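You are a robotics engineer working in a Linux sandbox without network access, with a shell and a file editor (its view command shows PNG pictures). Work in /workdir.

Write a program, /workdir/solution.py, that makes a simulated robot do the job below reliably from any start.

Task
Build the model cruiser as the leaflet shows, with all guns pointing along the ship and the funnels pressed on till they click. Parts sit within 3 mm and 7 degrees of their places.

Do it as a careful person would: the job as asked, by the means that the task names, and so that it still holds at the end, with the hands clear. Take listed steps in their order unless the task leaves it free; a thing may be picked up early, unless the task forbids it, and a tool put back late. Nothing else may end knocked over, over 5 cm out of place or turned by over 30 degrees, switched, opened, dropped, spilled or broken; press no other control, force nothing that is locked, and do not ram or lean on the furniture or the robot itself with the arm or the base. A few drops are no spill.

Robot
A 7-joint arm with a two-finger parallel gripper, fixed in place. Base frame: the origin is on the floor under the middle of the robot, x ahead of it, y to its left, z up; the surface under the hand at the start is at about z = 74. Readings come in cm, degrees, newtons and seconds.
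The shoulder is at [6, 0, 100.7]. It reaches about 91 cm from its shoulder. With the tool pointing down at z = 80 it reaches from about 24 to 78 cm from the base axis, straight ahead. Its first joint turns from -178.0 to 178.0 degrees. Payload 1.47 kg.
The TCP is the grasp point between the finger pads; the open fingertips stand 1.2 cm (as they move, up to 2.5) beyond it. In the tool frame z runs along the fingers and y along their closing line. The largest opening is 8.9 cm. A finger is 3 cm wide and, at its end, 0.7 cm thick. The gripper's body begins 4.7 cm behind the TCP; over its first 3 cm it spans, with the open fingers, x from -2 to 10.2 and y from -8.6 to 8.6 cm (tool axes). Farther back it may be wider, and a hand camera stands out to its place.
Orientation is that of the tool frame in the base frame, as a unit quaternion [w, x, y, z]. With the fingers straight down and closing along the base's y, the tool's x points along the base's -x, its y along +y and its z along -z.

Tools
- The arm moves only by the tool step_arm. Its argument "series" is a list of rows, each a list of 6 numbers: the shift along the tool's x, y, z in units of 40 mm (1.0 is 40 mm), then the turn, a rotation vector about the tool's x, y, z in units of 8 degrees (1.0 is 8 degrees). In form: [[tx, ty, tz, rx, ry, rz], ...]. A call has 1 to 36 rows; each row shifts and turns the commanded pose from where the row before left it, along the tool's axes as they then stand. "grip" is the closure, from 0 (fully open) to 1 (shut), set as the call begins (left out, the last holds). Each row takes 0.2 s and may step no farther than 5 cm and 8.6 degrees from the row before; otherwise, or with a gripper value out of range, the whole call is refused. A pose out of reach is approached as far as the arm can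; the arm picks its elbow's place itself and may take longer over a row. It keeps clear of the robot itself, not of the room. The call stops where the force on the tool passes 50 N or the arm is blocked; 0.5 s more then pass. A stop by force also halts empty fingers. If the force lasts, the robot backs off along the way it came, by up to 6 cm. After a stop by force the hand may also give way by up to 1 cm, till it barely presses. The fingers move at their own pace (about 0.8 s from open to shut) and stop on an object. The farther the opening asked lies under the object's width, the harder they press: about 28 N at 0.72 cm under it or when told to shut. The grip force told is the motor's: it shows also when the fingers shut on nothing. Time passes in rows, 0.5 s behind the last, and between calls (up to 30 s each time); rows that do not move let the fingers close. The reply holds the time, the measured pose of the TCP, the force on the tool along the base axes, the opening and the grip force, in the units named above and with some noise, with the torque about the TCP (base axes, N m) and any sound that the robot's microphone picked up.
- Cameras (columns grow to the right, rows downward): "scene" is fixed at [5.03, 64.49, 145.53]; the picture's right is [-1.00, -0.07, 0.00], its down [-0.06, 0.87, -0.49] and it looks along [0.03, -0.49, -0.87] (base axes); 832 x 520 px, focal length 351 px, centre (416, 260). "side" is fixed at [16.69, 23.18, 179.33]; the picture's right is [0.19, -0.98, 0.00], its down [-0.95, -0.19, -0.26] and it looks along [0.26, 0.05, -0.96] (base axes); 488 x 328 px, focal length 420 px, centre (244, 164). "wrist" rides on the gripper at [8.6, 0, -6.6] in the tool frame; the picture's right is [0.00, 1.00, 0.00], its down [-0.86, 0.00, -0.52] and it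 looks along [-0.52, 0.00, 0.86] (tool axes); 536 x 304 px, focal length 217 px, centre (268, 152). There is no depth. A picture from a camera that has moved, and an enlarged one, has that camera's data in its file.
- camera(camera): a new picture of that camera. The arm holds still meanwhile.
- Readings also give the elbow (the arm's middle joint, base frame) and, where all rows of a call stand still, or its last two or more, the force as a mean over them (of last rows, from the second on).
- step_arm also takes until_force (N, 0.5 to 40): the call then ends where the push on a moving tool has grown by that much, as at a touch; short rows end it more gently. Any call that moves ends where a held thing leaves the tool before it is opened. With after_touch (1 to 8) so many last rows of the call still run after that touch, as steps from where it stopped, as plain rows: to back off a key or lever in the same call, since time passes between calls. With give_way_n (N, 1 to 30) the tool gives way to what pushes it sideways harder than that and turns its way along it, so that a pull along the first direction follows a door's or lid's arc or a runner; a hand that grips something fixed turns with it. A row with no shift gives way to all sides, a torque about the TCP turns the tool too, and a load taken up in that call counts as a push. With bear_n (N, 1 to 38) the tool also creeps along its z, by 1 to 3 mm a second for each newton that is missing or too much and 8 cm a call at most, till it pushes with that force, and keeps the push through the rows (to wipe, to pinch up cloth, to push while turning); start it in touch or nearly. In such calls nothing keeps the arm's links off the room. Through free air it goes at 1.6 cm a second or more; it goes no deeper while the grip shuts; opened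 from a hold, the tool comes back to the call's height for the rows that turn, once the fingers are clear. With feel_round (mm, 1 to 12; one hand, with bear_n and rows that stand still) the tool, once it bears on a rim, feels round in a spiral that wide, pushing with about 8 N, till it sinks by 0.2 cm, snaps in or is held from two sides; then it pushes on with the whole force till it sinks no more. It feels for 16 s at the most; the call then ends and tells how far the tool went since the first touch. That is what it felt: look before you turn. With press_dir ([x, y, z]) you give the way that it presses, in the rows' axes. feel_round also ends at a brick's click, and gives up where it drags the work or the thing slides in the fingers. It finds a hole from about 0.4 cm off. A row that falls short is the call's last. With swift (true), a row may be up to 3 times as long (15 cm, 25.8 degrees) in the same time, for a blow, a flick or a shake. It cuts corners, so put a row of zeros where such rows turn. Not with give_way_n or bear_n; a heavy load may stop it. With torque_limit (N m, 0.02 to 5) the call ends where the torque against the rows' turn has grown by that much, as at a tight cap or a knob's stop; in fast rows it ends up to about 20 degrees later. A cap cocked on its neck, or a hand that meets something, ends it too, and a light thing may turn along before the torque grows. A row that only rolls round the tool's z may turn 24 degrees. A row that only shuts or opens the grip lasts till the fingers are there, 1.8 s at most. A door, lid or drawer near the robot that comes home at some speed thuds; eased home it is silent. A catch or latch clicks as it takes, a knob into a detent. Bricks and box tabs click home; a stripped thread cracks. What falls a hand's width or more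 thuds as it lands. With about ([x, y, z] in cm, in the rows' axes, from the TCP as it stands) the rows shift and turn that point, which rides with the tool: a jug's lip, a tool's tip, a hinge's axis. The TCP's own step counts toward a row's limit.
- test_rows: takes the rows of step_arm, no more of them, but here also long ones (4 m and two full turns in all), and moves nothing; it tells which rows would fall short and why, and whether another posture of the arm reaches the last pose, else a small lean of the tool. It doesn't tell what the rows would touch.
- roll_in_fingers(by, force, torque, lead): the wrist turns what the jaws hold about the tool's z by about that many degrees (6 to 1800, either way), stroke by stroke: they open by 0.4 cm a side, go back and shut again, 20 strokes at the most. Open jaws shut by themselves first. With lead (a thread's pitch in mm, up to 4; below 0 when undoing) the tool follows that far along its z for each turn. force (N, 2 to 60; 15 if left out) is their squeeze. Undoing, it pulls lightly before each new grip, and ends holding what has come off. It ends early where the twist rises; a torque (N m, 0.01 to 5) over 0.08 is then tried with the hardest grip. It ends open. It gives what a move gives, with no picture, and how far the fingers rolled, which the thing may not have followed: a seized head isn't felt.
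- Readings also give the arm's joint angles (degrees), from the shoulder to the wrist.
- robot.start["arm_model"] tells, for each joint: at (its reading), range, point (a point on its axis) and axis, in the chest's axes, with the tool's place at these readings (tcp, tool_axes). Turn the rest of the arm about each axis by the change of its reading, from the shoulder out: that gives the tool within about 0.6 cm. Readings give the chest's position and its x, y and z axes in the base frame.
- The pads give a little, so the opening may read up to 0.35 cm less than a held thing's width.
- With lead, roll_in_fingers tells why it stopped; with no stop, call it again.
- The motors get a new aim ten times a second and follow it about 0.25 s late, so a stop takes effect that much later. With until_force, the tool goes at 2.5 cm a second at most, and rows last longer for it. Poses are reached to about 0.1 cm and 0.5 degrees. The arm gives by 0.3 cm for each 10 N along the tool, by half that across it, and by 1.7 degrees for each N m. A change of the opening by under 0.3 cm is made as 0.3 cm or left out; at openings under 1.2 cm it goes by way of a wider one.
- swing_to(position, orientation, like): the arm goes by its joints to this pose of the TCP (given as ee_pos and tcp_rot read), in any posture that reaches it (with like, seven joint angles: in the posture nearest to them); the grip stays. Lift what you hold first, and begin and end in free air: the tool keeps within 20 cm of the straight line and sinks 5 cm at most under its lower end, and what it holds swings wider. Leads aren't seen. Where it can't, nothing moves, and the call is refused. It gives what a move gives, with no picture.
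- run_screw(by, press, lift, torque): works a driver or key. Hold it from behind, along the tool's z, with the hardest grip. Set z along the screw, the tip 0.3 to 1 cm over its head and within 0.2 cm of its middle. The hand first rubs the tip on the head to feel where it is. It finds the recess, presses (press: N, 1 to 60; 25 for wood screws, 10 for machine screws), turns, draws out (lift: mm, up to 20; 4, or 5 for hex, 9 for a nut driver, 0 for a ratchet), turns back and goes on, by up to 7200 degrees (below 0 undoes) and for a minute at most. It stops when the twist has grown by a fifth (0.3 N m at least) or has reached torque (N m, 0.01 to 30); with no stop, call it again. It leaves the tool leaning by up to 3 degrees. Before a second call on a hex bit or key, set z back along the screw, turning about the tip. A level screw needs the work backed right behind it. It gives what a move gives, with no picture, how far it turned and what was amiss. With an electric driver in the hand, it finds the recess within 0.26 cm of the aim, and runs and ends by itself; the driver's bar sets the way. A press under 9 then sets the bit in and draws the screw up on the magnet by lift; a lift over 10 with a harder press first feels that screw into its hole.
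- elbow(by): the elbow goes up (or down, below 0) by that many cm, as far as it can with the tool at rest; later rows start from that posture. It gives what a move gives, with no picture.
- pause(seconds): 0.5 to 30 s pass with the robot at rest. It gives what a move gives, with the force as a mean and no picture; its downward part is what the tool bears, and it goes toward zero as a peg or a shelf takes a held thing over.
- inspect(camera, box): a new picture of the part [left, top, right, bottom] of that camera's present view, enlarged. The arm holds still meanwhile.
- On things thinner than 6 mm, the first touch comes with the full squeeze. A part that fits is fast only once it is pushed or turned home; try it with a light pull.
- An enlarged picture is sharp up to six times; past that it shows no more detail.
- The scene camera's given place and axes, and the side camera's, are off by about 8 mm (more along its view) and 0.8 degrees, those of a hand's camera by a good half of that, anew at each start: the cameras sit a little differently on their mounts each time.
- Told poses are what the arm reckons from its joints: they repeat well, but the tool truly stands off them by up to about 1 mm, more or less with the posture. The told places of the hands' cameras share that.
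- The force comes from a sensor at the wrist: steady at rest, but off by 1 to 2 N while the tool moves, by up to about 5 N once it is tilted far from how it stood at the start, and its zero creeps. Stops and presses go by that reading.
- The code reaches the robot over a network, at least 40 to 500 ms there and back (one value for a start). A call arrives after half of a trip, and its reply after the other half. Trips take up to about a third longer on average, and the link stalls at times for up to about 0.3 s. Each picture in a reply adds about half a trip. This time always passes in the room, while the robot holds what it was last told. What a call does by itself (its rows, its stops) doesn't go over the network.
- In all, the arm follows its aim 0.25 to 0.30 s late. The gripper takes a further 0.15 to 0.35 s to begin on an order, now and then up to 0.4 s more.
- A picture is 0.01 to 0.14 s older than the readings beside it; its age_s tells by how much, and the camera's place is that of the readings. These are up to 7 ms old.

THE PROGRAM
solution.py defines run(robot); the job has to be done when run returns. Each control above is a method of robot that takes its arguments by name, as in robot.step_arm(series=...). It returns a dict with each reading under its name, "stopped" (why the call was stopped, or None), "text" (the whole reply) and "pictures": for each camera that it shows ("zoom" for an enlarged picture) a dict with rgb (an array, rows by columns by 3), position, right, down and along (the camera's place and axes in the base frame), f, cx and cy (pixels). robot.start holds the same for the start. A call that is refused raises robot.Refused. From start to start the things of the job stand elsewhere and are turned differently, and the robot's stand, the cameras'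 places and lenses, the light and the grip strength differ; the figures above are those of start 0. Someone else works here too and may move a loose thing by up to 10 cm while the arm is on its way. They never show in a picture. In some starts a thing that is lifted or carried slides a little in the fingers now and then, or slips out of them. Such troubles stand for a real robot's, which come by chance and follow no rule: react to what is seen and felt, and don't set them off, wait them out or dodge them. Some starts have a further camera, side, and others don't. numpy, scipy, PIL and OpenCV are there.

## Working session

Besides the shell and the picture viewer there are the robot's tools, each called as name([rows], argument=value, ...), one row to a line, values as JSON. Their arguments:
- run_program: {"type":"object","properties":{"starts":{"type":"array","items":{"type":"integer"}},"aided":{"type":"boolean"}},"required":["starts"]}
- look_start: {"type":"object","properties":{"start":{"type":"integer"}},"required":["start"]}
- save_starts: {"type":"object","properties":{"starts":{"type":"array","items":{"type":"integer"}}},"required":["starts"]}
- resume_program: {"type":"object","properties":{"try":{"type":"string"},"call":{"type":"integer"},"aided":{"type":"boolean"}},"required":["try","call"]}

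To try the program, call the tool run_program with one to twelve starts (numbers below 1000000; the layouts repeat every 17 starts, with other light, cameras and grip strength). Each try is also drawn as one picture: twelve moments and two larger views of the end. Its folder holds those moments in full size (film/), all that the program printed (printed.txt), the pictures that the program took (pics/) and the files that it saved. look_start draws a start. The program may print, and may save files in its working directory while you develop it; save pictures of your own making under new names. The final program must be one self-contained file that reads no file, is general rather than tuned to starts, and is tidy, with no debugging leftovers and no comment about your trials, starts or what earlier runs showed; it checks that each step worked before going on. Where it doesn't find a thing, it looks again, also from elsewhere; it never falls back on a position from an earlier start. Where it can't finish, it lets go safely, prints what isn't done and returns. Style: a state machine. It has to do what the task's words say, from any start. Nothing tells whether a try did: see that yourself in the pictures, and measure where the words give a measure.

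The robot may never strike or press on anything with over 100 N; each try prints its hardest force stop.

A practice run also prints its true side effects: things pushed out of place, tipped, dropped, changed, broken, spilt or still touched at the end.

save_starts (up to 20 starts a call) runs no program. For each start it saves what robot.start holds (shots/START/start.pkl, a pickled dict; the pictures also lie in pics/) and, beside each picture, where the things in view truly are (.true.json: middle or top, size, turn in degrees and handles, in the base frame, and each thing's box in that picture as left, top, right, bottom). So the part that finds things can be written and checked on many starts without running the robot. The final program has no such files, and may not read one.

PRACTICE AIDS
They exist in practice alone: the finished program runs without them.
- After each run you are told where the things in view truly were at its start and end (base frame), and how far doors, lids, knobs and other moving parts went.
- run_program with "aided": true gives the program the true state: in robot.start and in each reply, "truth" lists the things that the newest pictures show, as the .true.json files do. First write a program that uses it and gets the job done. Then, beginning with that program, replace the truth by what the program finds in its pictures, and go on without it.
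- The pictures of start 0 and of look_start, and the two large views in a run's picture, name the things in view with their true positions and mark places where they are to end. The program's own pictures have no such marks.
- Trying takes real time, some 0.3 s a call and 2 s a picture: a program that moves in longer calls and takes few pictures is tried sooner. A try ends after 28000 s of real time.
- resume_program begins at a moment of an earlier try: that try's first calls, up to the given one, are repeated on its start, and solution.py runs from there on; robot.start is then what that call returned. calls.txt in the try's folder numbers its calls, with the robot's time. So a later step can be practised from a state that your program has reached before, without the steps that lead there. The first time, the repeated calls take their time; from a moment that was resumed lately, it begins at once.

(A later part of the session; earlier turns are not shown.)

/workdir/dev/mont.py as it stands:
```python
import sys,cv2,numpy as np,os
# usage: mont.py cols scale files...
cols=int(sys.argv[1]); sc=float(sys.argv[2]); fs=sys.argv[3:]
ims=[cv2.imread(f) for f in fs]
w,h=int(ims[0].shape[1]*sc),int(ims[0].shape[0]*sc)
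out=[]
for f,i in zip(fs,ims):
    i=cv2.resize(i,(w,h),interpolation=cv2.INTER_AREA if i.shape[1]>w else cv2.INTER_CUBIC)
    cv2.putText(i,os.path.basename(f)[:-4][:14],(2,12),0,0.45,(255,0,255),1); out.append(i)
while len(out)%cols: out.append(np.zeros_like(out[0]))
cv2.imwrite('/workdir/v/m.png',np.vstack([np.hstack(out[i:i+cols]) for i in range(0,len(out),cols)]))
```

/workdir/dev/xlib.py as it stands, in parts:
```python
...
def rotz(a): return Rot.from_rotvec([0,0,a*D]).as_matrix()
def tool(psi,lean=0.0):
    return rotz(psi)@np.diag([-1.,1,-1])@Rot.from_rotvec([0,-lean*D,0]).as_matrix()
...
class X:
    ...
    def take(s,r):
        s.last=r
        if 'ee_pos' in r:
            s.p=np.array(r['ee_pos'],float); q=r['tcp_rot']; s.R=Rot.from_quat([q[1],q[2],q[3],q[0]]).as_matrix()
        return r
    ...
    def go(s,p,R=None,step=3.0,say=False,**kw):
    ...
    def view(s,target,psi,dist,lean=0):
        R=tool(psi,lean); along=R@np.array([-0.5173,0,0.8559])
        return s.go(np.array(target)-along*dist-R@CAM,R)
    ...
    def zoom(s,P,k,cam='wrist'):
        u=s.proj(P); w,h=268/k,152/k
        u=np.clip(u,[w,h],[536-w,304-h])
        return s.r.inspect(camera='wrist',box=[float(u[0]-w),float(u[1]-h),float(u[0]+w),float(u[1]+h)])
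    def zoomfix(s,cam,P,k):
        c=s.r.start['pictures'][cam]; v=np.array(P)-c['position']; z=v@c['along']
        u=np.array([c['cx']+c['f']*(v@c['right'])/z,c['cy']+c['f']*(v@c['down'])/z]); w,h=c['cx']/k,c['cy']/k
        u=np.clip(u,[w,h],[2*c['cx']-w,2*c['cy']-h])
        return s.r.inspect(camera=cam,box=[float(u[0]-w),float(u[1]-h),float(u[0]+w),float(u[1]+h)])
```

View /workdir/v/m.png

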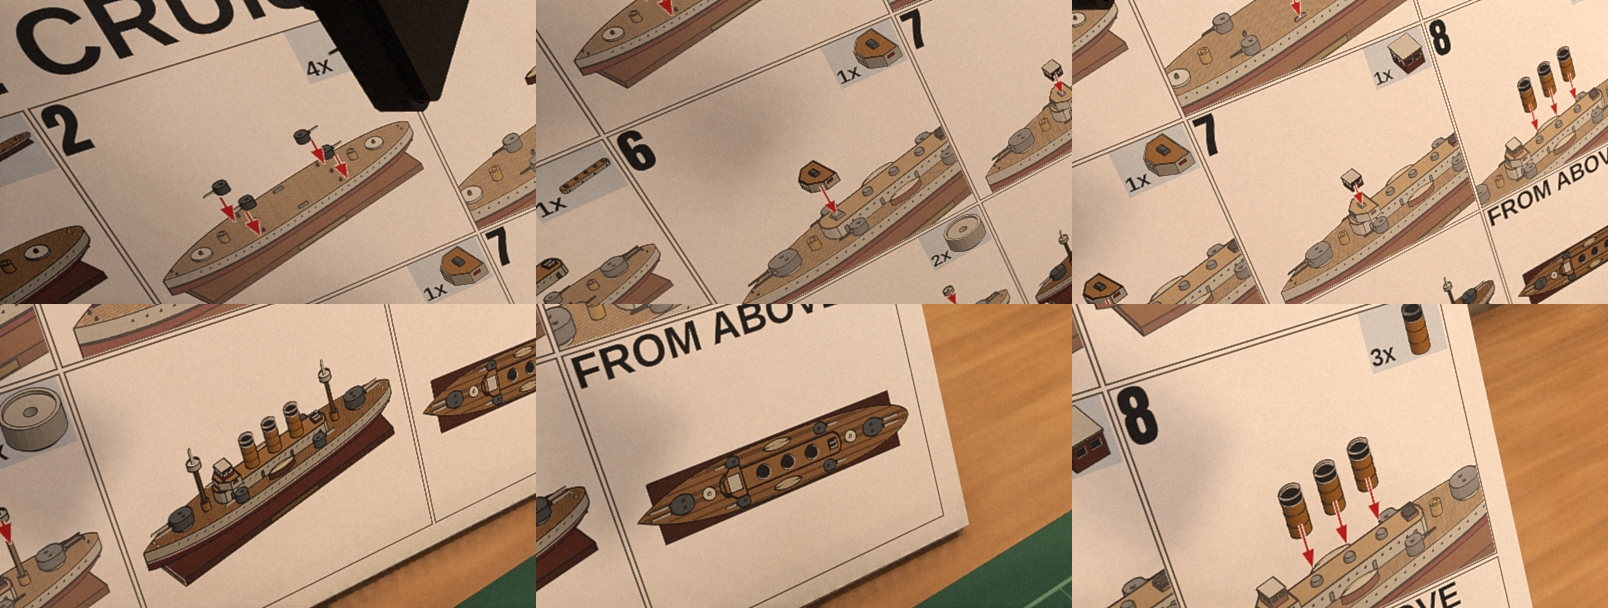

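View /workdir/v/m2.png

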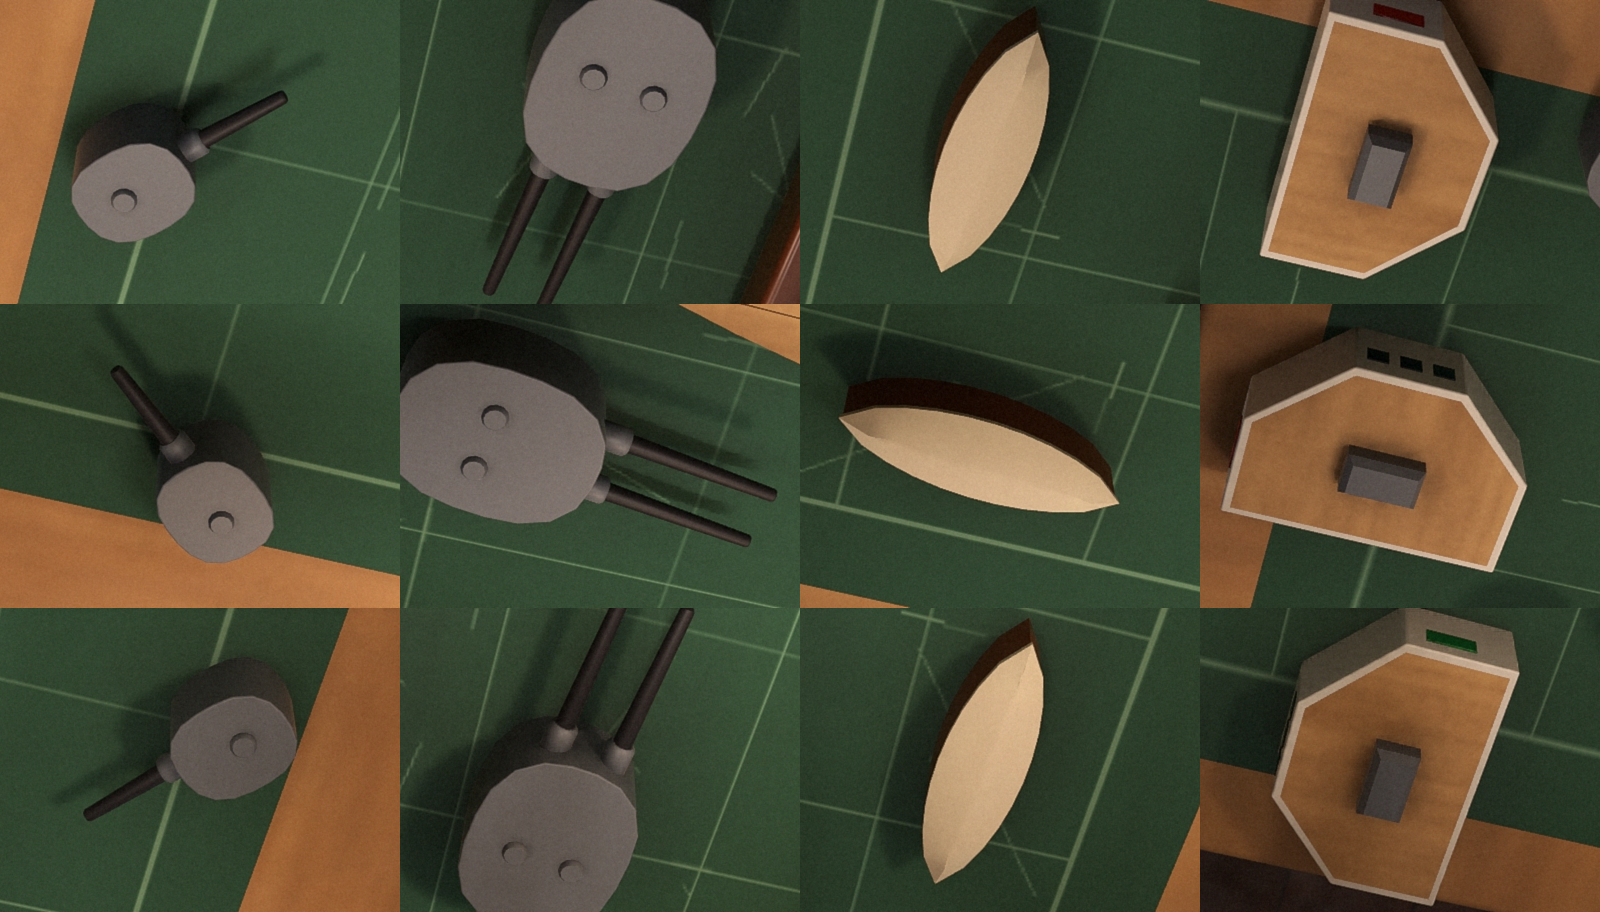

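View /workdir/v/m3.png

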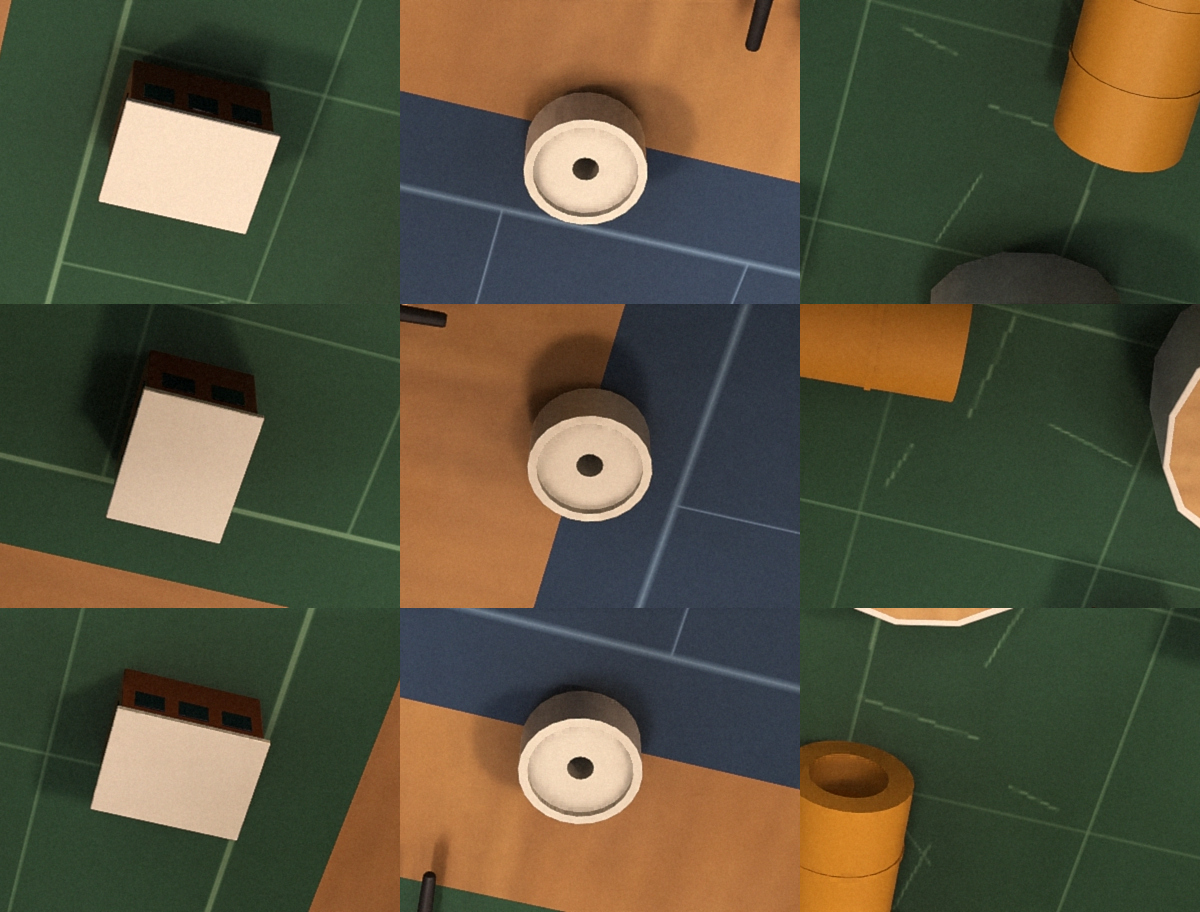

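```bash
cd /workdir; cat > dev/e1.py <<'EOF'
def run(robot):
    x=X(robot)
    H=np.array([47.2,46.6,0]); ax=np.array([0.7071,-0.7071,0]); n=np.array([0.7071,0.7071,0])
    x.go([45,20,108],tool(-30))
    def shot(name,p,psi,d,k,lean=0):
        x.view(p,psi,d,lean); r=x.zoom(p,k); print(name,psi,end='; ')
    x.go([45,30,105],tool(-45))
    for a in (-21,-14,-7,0,7,14,21):
        shot('hull%d'%a,H+ax*a+[0,0,81],-45,24,2.2,-10)
    x.go([45,30,105],tool(25))
    for a in (-19,-11,-3,5,12,19):
        shot('hull%d'%a,H+ax*a+[0,0,81],25,24,3,30)
    x.go([40,30,105],tool(25))
    dk=np.array([37.4,35,75.4]); da=np.array([np.cos(-31*D),np.sin(-31*D),0])
    for a in (-8,0,8): shot('deck',dk+da*a,25,24,4,20)
    x.go([40,30,105],tool(-121))
    for a in (-8,0,8): shot('deck',dk+da*a,-121,24,4,-20)
    x.go([40,25,105],tool(-44))
    shot('masts',[52.5,22,80],-44,24,1.6,30)
    shot('masts',[52.5,22,85],-44,20,3.5,30)
    shot('masts',[52.5,22,77],-44,24,3.5,20)
    x.go([40,25,105],tool(-44))
    shot('funnel',[39.8,17.2,75],-44,22,4,0)
    shot('funnel',[39.8,17.2,75],-134,22,4,0)
    x.go([40,25,105],tool(-200))
    shot('funnel',[39.8,17.2,75],-224,22,4,10)
EOF
cat dev/xlib.py dev/e1.py > solution.py
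```

```text
(no output)
```

run_program(starts=[0])

```text
start 0: the program ran to its end; ended at 71 s after 58 calls; force stops 0; side effects: none; picture: runs/005_start0/film.png
truly, at the start (base frame, cm): cruiser hull middle [47.2, 46.6, 78.3], turned -45.0 degrees; small turret middle [23.2, 65.5, 74.7], turned -143.0 degrees; small turret middle [32.9, 24.4, 74.7], turned -87.0 degrees; small turret middle [73.5, 36.1, 74.7], turned -130.0 degrees; small turret middle [50.6, 5.7, 74.7], turned -49.0 degrees; twin turret middle [29.1, 52.1, 74.8], turned 128.0 degrees; lifeboat middle [15.1, 45.4, 74.7], turned 131.0 degrees; twin turret middle [63.3, 18.4, 74.8], turned 140.0 degrees; lifeboat middle [57.6, 6.8, 74.7], turned 34.0 degrees; deckhouse middle [37.4, 35.0, 75.4], turned -31.0 degrees; bridge middle [19.7, 61.0, 75.0], turned -136.0 degrees; wheelhouse middle [24.3, 35.0, 74.9], turned 135.0 degrees; mast middle [50.8, 20.2, 80.5], turned -44.0 degrees; lookout tub middle [66.3, 12.1, 74.6], turned 41.0 degrees; mast middle [54.2, 23.7, 80.5], turned -44.0 degrees; lookout tub middle [40.7, 64.9, 74.6], turned -130.0 degrees
truly, at the end (base frame, cm): cruiser hull middle [47.2, 46.6, 78.3], turned -45.0 degrees; small turret middle [23.2, 65.5, 74.7], turned -143.0 degrees; small turret middle [32.9, 24.4, 74.7], turned -87.0 degrees; small turret middle [73.5, 36.1, 74.7], turned -130.0 degrees; small turret middle [50.6, 5.7, 74.7], turned -49.0 degrees; twin turret middle [29.1, 52.1, 74.8], turned 128.0 degrees; lifeboat middle [15.1, 45.4, 74.7], turned 131.0 degrees; twin turret middle [63.3, 18.4, 74.8], turned 140.0 degrees; lifeboat middle [57.6, 6.8, 74.7], turned 34.0 degrees; deckhouse middle [37.4, 35.0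, 75.4], turned -31.0 degrees; bridge middle [19.7, 61.0, 75.0], turned -136.0 degrees; wheelhouse middle [24.3, 35.0, 74.9], turned 135.0 degrees; mast middle [50.8, 20.2, 80.5], turned -44.0 degrees; lookout tub middle [66.3, 12.1, 74.6], turned 41.0 degrees; mast middle [54.2, 23.7, 80.5], turned -44.0 degrees; lookout tub middle [40.7, 64.9, 74.6], turned -130.0 degrees
hull-21 -45; hull-14 -45; hull-7 -45; hull0 -45; hull7 -45; hull14 -45; hull21 -45; hull-19 25; hull-11 25; hull-3 25; hull5 25; hull12 25; hull19 25; deck 25; deck 25; deck 25; deck -121; deck -121; deck -121; masts -44; masts -44; masts -44; funnel -44; funnel -134; funnel -224;
```

```bash
cd /workdir; python3 - <<'EOF'
import cv2,numpy as np,glob
fs=sorted(glob.glob('runs/005_start0/pics/*zoom.png'))
print([f[-12:-9] for f in fs])
ims=[cv2.imread(f)[::-1,::-1] for f in fs]
cv2.imwrite('v/m.png',np.vstack([np.hstack(ims[i:i+3]) for i in (1,4,7,10)]))
cv2.imwrite('v/m2.png',np.vstack([np.hstack(ims[i:i+3]) for i in (13,16,19,22)]))
EOF
```

```text
['005', '007', '009', '011', '014', '016', '018', '022', '024', '027', '029', '031', '033', '037', '039', '042', '046', '048', '050', '054', '056', '058', '062', '065', '069']
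```

View /workdir/v/m.png

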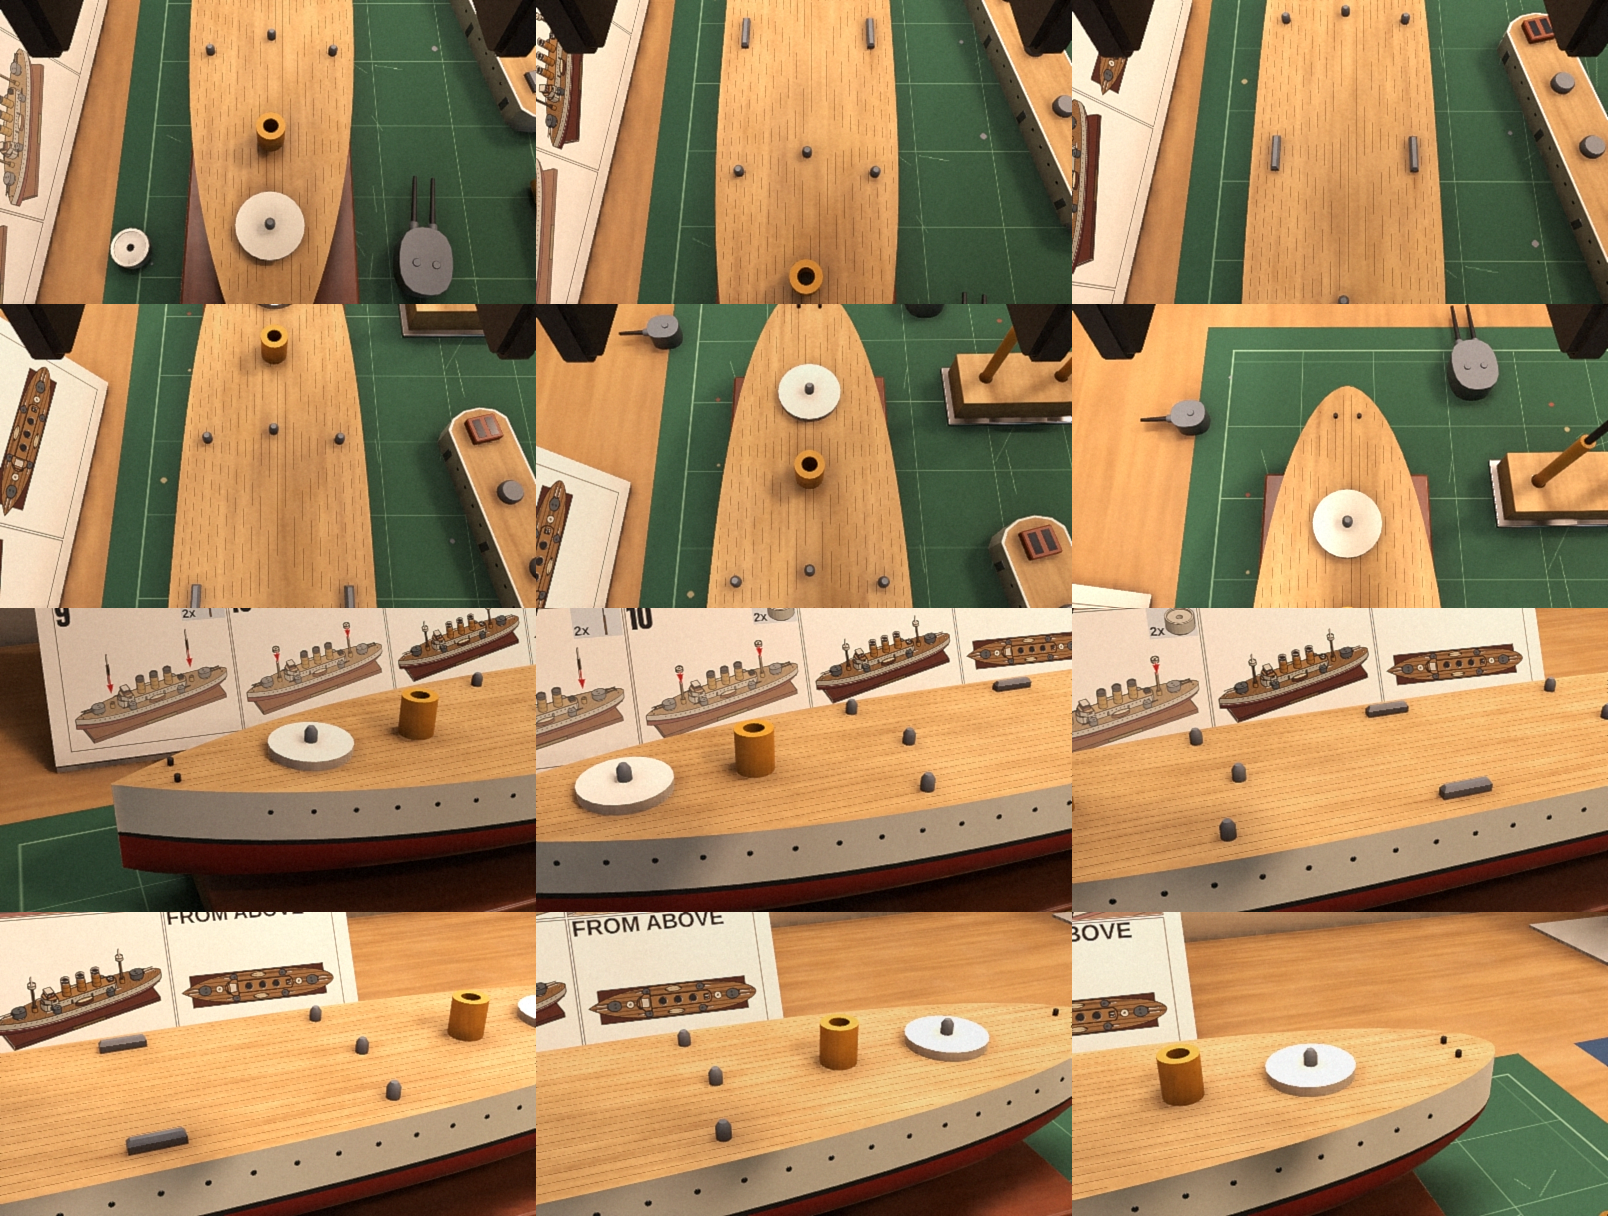

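View /workdir/v/m2.png

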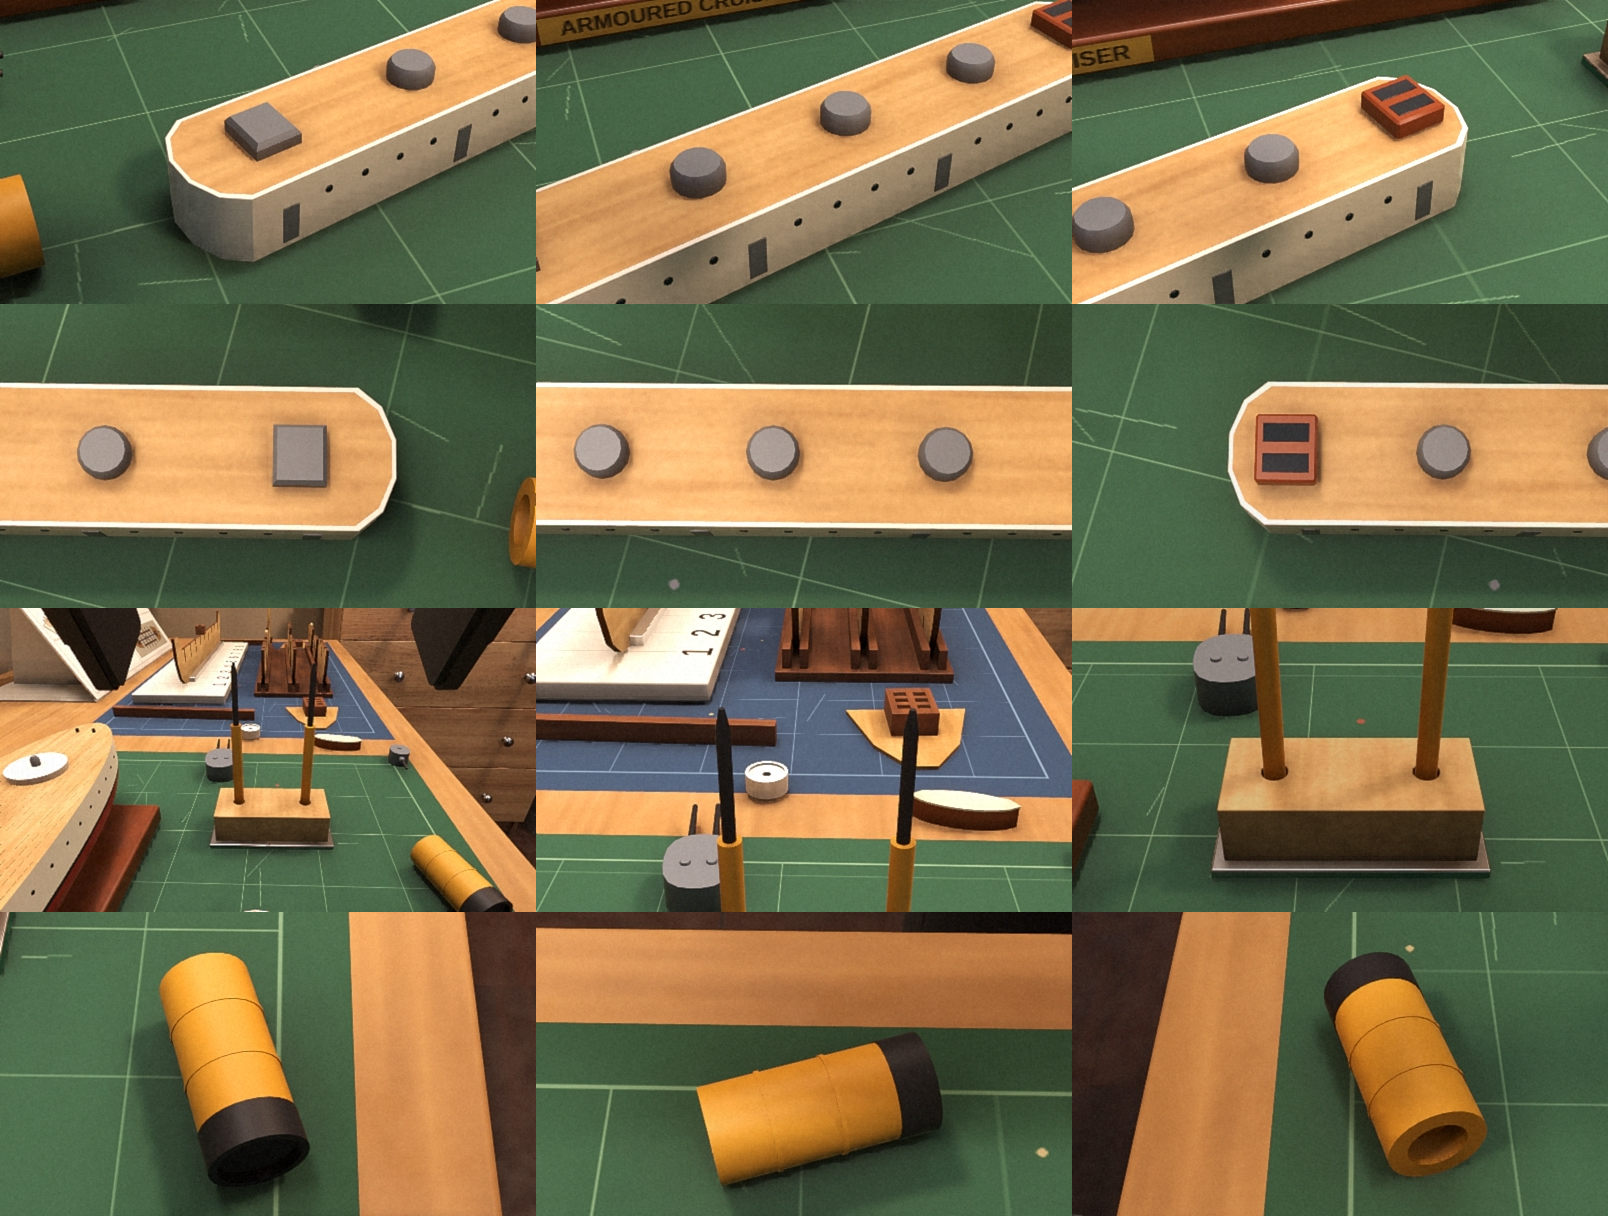

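```bash
cd /workdir
python3 - <<'EOF'
import pickle,numpy as np
from scipy.spatial.transform import Rotation as Rot
np.set_printoptions(precision=3,suppress=True,linewidth=150)
def unroll(m):
    P=np.array(m['point'],float);A=np.array(m['axis'],float);t=np.array(m['tcp'],float);T=np.array(m['tool_axes'],float)
    for i in range(7):
        R=Rot.from_rotvec(-np.radians(m['at'][i])*A[i]/np.linalg.norm(A[i])).as_matrix(); o=P[i].copy()
        P[i+1:]=(P[i+1:]-o)@R.T+o; A[i+1:]=A[i+1:]@R.T; t=R@(t-o)+o; T=T@R.T
    return P,A,t,T
for s in (0,1,12):
    d=pickle.load(open(f'shots/{s}/start.pkl','rb'))
    P,A,t,T=unroll(d['arm_model']); print(np.hstack([P,A]),t,T.ravel(),d['arm_model']['range'])
EOF
cat > dev/e1.py <<'EOF'
def run(robot):
    x=X(robot)
    c=robot.start['pictures']['scene']['position']
    p=np.array([22,40,112.])
    x.go(p,tool(-30))
    v=c-p; az=np.degrees(np.arctan2(v[1],v[0])); el=np.degrees(np.arctan2(v[2],np.hypot(v[0],v[1])))
    print(az,el)
    # tool x toward the camera
    R=tool(az-180,-el)
    x.go(p,R,say=True)
    for g in (0,0.5,0.8,1.0):
        r=x.take(robot.step_arm(series=[[0]*6]*6,grip=g)); print(g,r['gripper_width'],r['gripper_force'],r['ee_pos'],r['tcp_rot'])
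        x.zoomfix('scene',x.p-x.R[:,2]*4,4)
        robot.camera(camera='wrist')
    R2=R@rotz(90)
    x.go(p,R2,say=True)
    for g in (0,1.0):
        r=x.take(robot.step_arm(series=[[0]*6]*6,grip=g)); print(g,r['gripper_width'],r['ee_pos'],r['tcp_rot'])
        x.zoomfix('scene',x.p-x.R[:,2]*8,2.2)
    x.go(p,R,say=True,grip=0.6)
    x.zoomfix('scene',x.p-x.R[:,2]*8,2.2)
EOF
cat dev/xlib.py dev/e1.py > solution.py
```

```text
[[ 6.     0.     0.     0.     0.     1.   ]
 [ 6.     0.     0.     0.     1.     0.   ]
 [ 6.004 -0.    29.302 -0.     0.     1.   ]
 [11.254 -0.006 29.295 -0.     1.    -0.   ]
 [ 3.5   -0.001 63.542 -0.     0.     1.   ]
 [ 3.5   -0.001 63.542  0.     1.    -0.   ]
 [-4.1    0.001 73.246 -0.     0.     1.   ]] [-4.102  0.007 88.226] [-1.  0. -0. -0. -1.  0. -0.  0.  1.] [[-175.0, 175.0], [-116.0, 118.0], [-175.0, 175.0], [-3.0, 181.0], [-175.0, 175.0], [-95.0, 178.0], [-175.0, 175.0]]
[[ 6.     0.     0.     0.     0.     1.   ]
 [ 6.     0.     0.    -0.     1.     0.   ]
 [ 5.997  0.004 29.304 -0.    -0.     1.   ]
 [11.251  0.002 29.301  0.     1.    -0.   ]
 [ 3.502  0.001 63.549 -0.     0.     1.   ]
 [ 3.502  0.001 63.549  0.     1.    -0.   ]
 [-4.098 -0.004 73.248 -0.     0.     1.   ]] [-4.101 -0.008 88.228] [-1. -0. -0.  0. -1.  0. -0.  0.  1.] [[-175.0, 175.0], [-116.0, 118.0], [-175.0, 175.0], [-3.0, 181.0], [-175.0, 175.0], [-95.0, 178.0], [-175.0, 175.0]]
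[[ 6.     0.     0.     0.     0.     1.   ]
 [ 6.     0.     0.    -0.     1.     0.   ]
 [ 6.001 -0.001 29.298 -0.     0.     1.   ]
 [11.253  0.001 29.303 -0.     1.    -0.   ]
 [ 3.506 -0.003 63.551  0.    -0.     1.   ]
 [ 3.506 -0.003 63.551 -0.     1.     0.   ]
 [-4.094  0.004 73.254  0.    -0.     1.   ]] [-4.09   0.009 88.234] [-1. -0.  0.  0. -1. -0.  0. -0.  1.] [[-175.0, 175.0], [-116.0, 118.0], [-175.0, 175.0], [-3.0, 181.0], [-175.0, 175.0], [-95.0, 178.0], [-175.0, 175.0]]
```

run_program(starts=[0])

```text
start 0: the program ran to its end; ended at 30 s after 21 calls; force stops 0; side effects: none; picture: runs/006_start0/film.png
truly, at the start (base frame, cm): cruiser hull middle [47.2, 46.6, 78.3], turned -45.0 degrees; small turret middle [23.2, 65.5, 74.7], turned -143.0 degrees; small turret middle [32.9, 24.4, 74.7], turned -87.0 degrees; small turret middle [73.5, 36.1, 74.7], turned -130.0 degrees; small turret middle [50.6, 5.7, 74.7], turned -49.0 degrees; twin turret middle [29.1, 52.1, 74.8], turned 128.0 degrees; lifeboat middle [15.1, 45.4, 74.7], turned 131.0 degrees; twin turret middle [63.3, 18.4, 74.8], turned 140.0 degrees; lifeboat middle [57.6, 6.8, 74.7], turned 34.0 degrees; deckhouse middle [37.4, 35.0, 75.4], turned -31.0 degrees; bridge middle [19.7, 61.0, 75.0], turned -136.0 degrees; wheelhouse middle [24.3, 35.0, 74.9], turned 135.0 degrees; mast middle [50.8, 20.2, 80.5], turned -44.0 degrees; lookout tub middle [66.3, 12.1, 74.6], turned 41.0 degrees; mast middle [54.2, 23.7, 80.5], turned -44.0 degrees; lookout tub middle [40.7, 64.9, 74.6], turned -130.0 degrees
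truly, at the end (base frame, cm): cruiser hull middle [47.2, 46.6, 78.3], turned -45.0 degrees; small turret middle [23.2, 65.5, 74.7], turned -143.0 degrees; small turret middle [32.9, 24.4, 74.7], turned -87.0 degrees; small turret middle [73.5, 36.1, 74.7], turned -130.0 degrees; small turret middle [50.6, 5.7, 74.7], turned -49.0 degrees; twin turret middle [29.1, 52.1, 74.8], turned 128.0 degrees; lifeboat middle [15.1, 45.4, 74.7], turned 131.0 degrees; twin turret middle [63.3, 18.4, 74.8], turned 140.0 degrees; lifeboat middle [57.6, 6.8, 74.7], turned 34.0 degrees; deckhouse middle [37.4, 35.0, 75.4], turned -31.0 degrees; bridge middle [19.7, 61.0, 75.0], turned -136.0 degrees; wheelhouse middle [24.3, 35.0, 74.9], turned 135.0 degrees; mast middle [50.8, 20.2, 80.5], turned -44.0 degrees; lookout tub middle [66.3, 12.1, 74.6], turned 41.0 degrees; mast middle [54.2, 23.7, 80.5], turned -44.0 degrees; lookout tub middle [40.7, 64.9, 74.6], turned -130.0 degrees
124.71947778343983 48.37549369677439
go [ 22.  40. 112.] err [-0.05  0.01 -0.02] ang 0.29 [95.1, -30.5, -38.0, 128.9, 30.3, 58.6, -79.2] [0.2, 0.2, 0.3] 8.88
0 8.88 0.0 [21.98, 40.0, 112.01] [-0.364, 0.423, 0.808, 0.189]
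0.5 4.43 0.1 [21.98, 40.0, 112.01] [-0.364, 0.423, 0.808, 0.189]
0.8 1.76 0.1 [21.98, 40.0, 112.01] [-0.364, 0.423, 0.808, 0.189]
1.0 0.0 22.9 [21.98, 40.01, 112.01] [-0.364, 0.423, 0.808, 0.189]
go [ 22.  40. 112.] err [-0.06  0.01 -0.01] ang 0.19 [78.5, -25.9, -25.6, 128.4, 39.3, 62.8, 4.2] [0.0, 0.0, 0.4] 0.0
0 8.88 [21.95, 40.02, 112.0] [-0.393, 0.87, 0.272, -0.12]
1.0 0.0 [21.95, 40.02, 112.0] [-0.393, 0.87, 0.272, -0.12]
go [ 22.  40. 112.] err [-0.03  0.04 -0.04] ang 0.12 [94.3, -30.3, -37.4, 129.0, 30.9, 58.5, -79.7] [-0.2, 0.0, 0.4] 3.59
```

```bash
cd /workdir; python3 - <<'EOF'
import cv2,numpy as np,glob,json
from scipy.spatial.transform import Rotation as Rot
fs=sorted(glob.glob('runs/006_start0/pics/*zoom.png'))
def Rq(q): return Rot.from_quat([q[1],q[2],q[3],q[0]]).as_matrix()
Ra=Rq([-0.364, 0.423, 0.808, 0.189]); Rb=Rq([-0.393, 0.87, 0.272, -0.12])
out=[]
for f,R,ax in [(fs[0],Ra,1),(fs[2],Ra,1),(fs[5],Rb,0),(fs[6],Ra,1)]:
    c=json.load(open(f[:-3]+'json')); im=cv2.imread(f); p=np.array([21.98,40,112.])
    s=16
    a,b=np.meshgrid((np.arange(520)-260)/s,(np.arange(520)-420)/s)
    P=p+a[...,None]*R[:,ax]+b[...,None]*R[:,2]-c['position']
    z=P@c['along']; u=c['cx']+c['f']*(P@c['right'])/z-.5; v=c['cy']+c['f']*(P@c['down'])/z-.5
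    o=cv2.remap(im,u.astype('f4'),v.astype('f4'),cv2.INTER_LINEAR)
    o=(255*(o/255.)**0.5).astype('u1')
    for k in range(-26,17,2):
        for j in range(-16,17,2): cv2.circle(o,(260+j*s,420+k*s),2 if j*k==0 else 1,(255,255,0) if j*k else (0,0,255),-1)
    out.append(o)
cv2.imwrite('v/m.png',np.hstack(out[1:]))
ims=[cv2.imread(f) for f in fs[:4]]
ims=[(255*(i[:,130:700]/255.)**0.5).astype('u1') for i in ims]
ws=[(255*(cv2.imread(f)/255.)**0.6).astype('u1') for f in sorted(glob.glob('runs/006_start0/pics/*wrist.png'))[1:]]
top=np.hstack([ims[0],ims[1],ims[2]]); bot=np.hstack(ws[:3]); bot=cv2.resize(bot,(top.shape[1],int(304*top.shape[1]/bot.shape[1])))
cv2.imwrite('v/m2.png',np.vstack([top,bot]))
EOF
```

```text
(no output)
```

View /workdir/v/m.png

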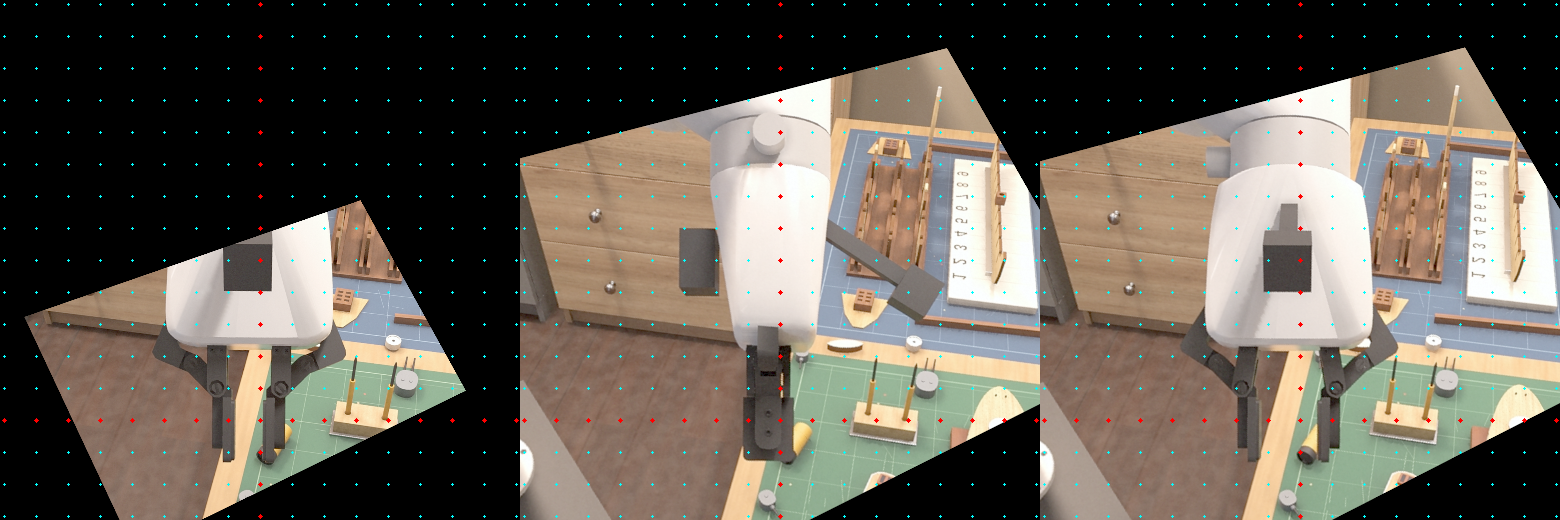

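View /workdir/v/m2.png

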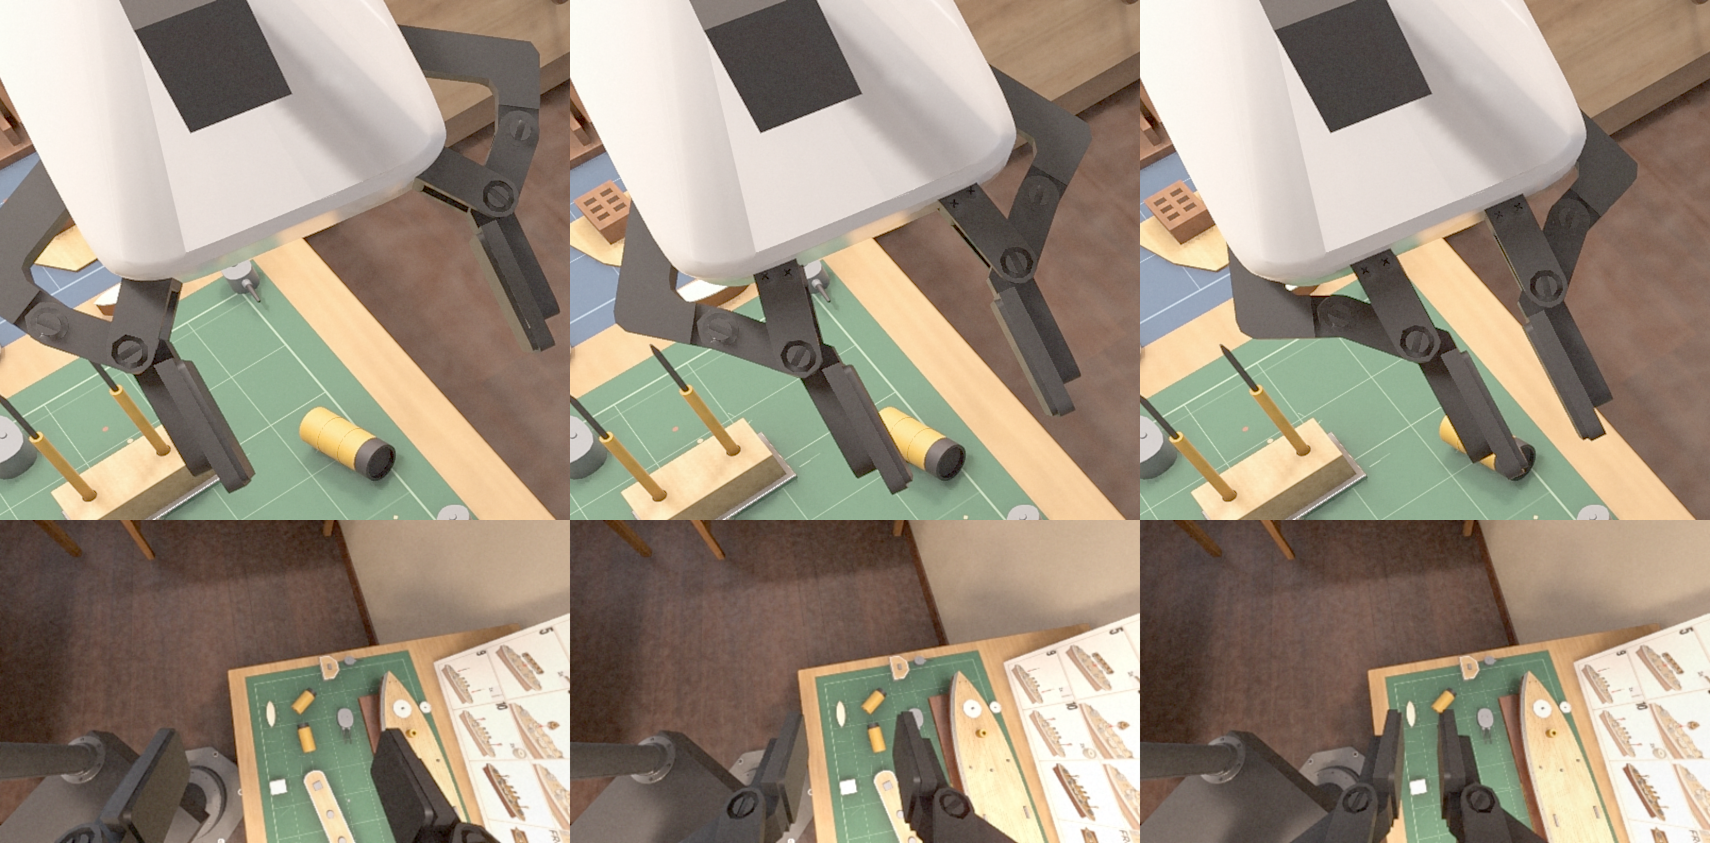

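```bash
cd /workdir
cat > dev/e1.py <<'EOF'
import time
def run(robot):
    x=X(robot); T=robot.start['truth']
    c=robot.start['pictures']['scene']['position']
    def find(n,p): return min([t for t in T if t['name']==n],key=lambda t:np.hypot(t['centre'][0]-p[0],t['centre'][1]-p[1]))
    x.go([45,15,105],tool(-60))
    jobs=[('small turret',[32.9,24.4],-1.05,0,1.9,76.75),('twin turret',[63.3,18.4],-1.6,180,3.0,76.75),('lifeboat',[15,45],0,0,1.6,76.75),('bridge',[19.7,61],0,90,3.5,76.75),('wheelhouse',[24,35],0,90,2.1,76.75),
      ('lookout tub',[66,12],0,-170,2.2,76.75),('deckhouse',[37,35],0,0,3.9,77.0),('mast',[50.8,20.2],0,0,0.7,84)]
    for n,p,off,dpsi,w,z in jobs:
        t0=time.time()
        t=find(n,p); a=t['yaw']; g=np.array([t['centre'][0]+off*np.cos(a*D),t['centre'][1]+off*np.sin(a*D),z])
        psi=(a+dpsi)%180-180
        if n=='mast': psi=-134
        x.go([x.p[0],x.p[1],98])
        x.go([g[0],g[1],98],tool(psi),grip=1-(w+1.4)/8.88)
        x.go(g+[0,0,2]); x.go(g,step=1,say=True)
        x.zoom(g-[0,0,2],3)
        r=x.take(robot.step_arm(series=[[0]*6]*5,grip=min(1,1-(w-0.8)/8.88))); print(n,r['gripper_width'],r['gripper_force'],r['wrist_force'],r['ee_pos'])
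        x.zoom(g-[0,0,2],3)
        x.go([g[0],g[1],98])
        x.zoom(x.p-[0,0,2],3)
        q=np.array([14,50,126.]); v=c-q; az=np.degrees(np.arctan2(v[1],v[0])); el=np.degrees(np.arctan2(v[2],np.hypot(v[0],v[1])))
        x.go([20,46,108],tool(az-180,-20))
        x.go(q,tool(az-180,-90-el+4),say=True)
        k=1.5 if n=='deckhouse' else 5.5
        x.zoomfix('scene',x.p+x.R[:,2]*2.5,k)
        x.go(q,tool(az-180,-90-el+40))
        x.zoomfix('scene',x.p+x.R[:,2]*2.5,k if n!='mast' else 2)
        if n=='deckhouse':
            x.go(q,tool(az-180,-90-el+4))
            for d in (-8,8): x.zoomfix('scene',x.p+x.R[:,2]*2.5+x.R[:,0]*d,5)
        x.go([20,46,108],tool(az-180,-20))
        x.go([g[0],g[1],98],tool(psi))
        x.go(g+[0,0,1 if n!='mast' else 4]); x.go(g,step=1,say=True)
        x.take(robot.step_arm(series=[[0]*6]*3,grip=1-(w+1.4)/8.88))
        print('real',time.time()-t0,x.last['t'])
    x.go([x.p[0],x.p[1],98])
EOF
cat dev/xlib.py dev/e1.py > solution.py
```

```text
(no output)
```

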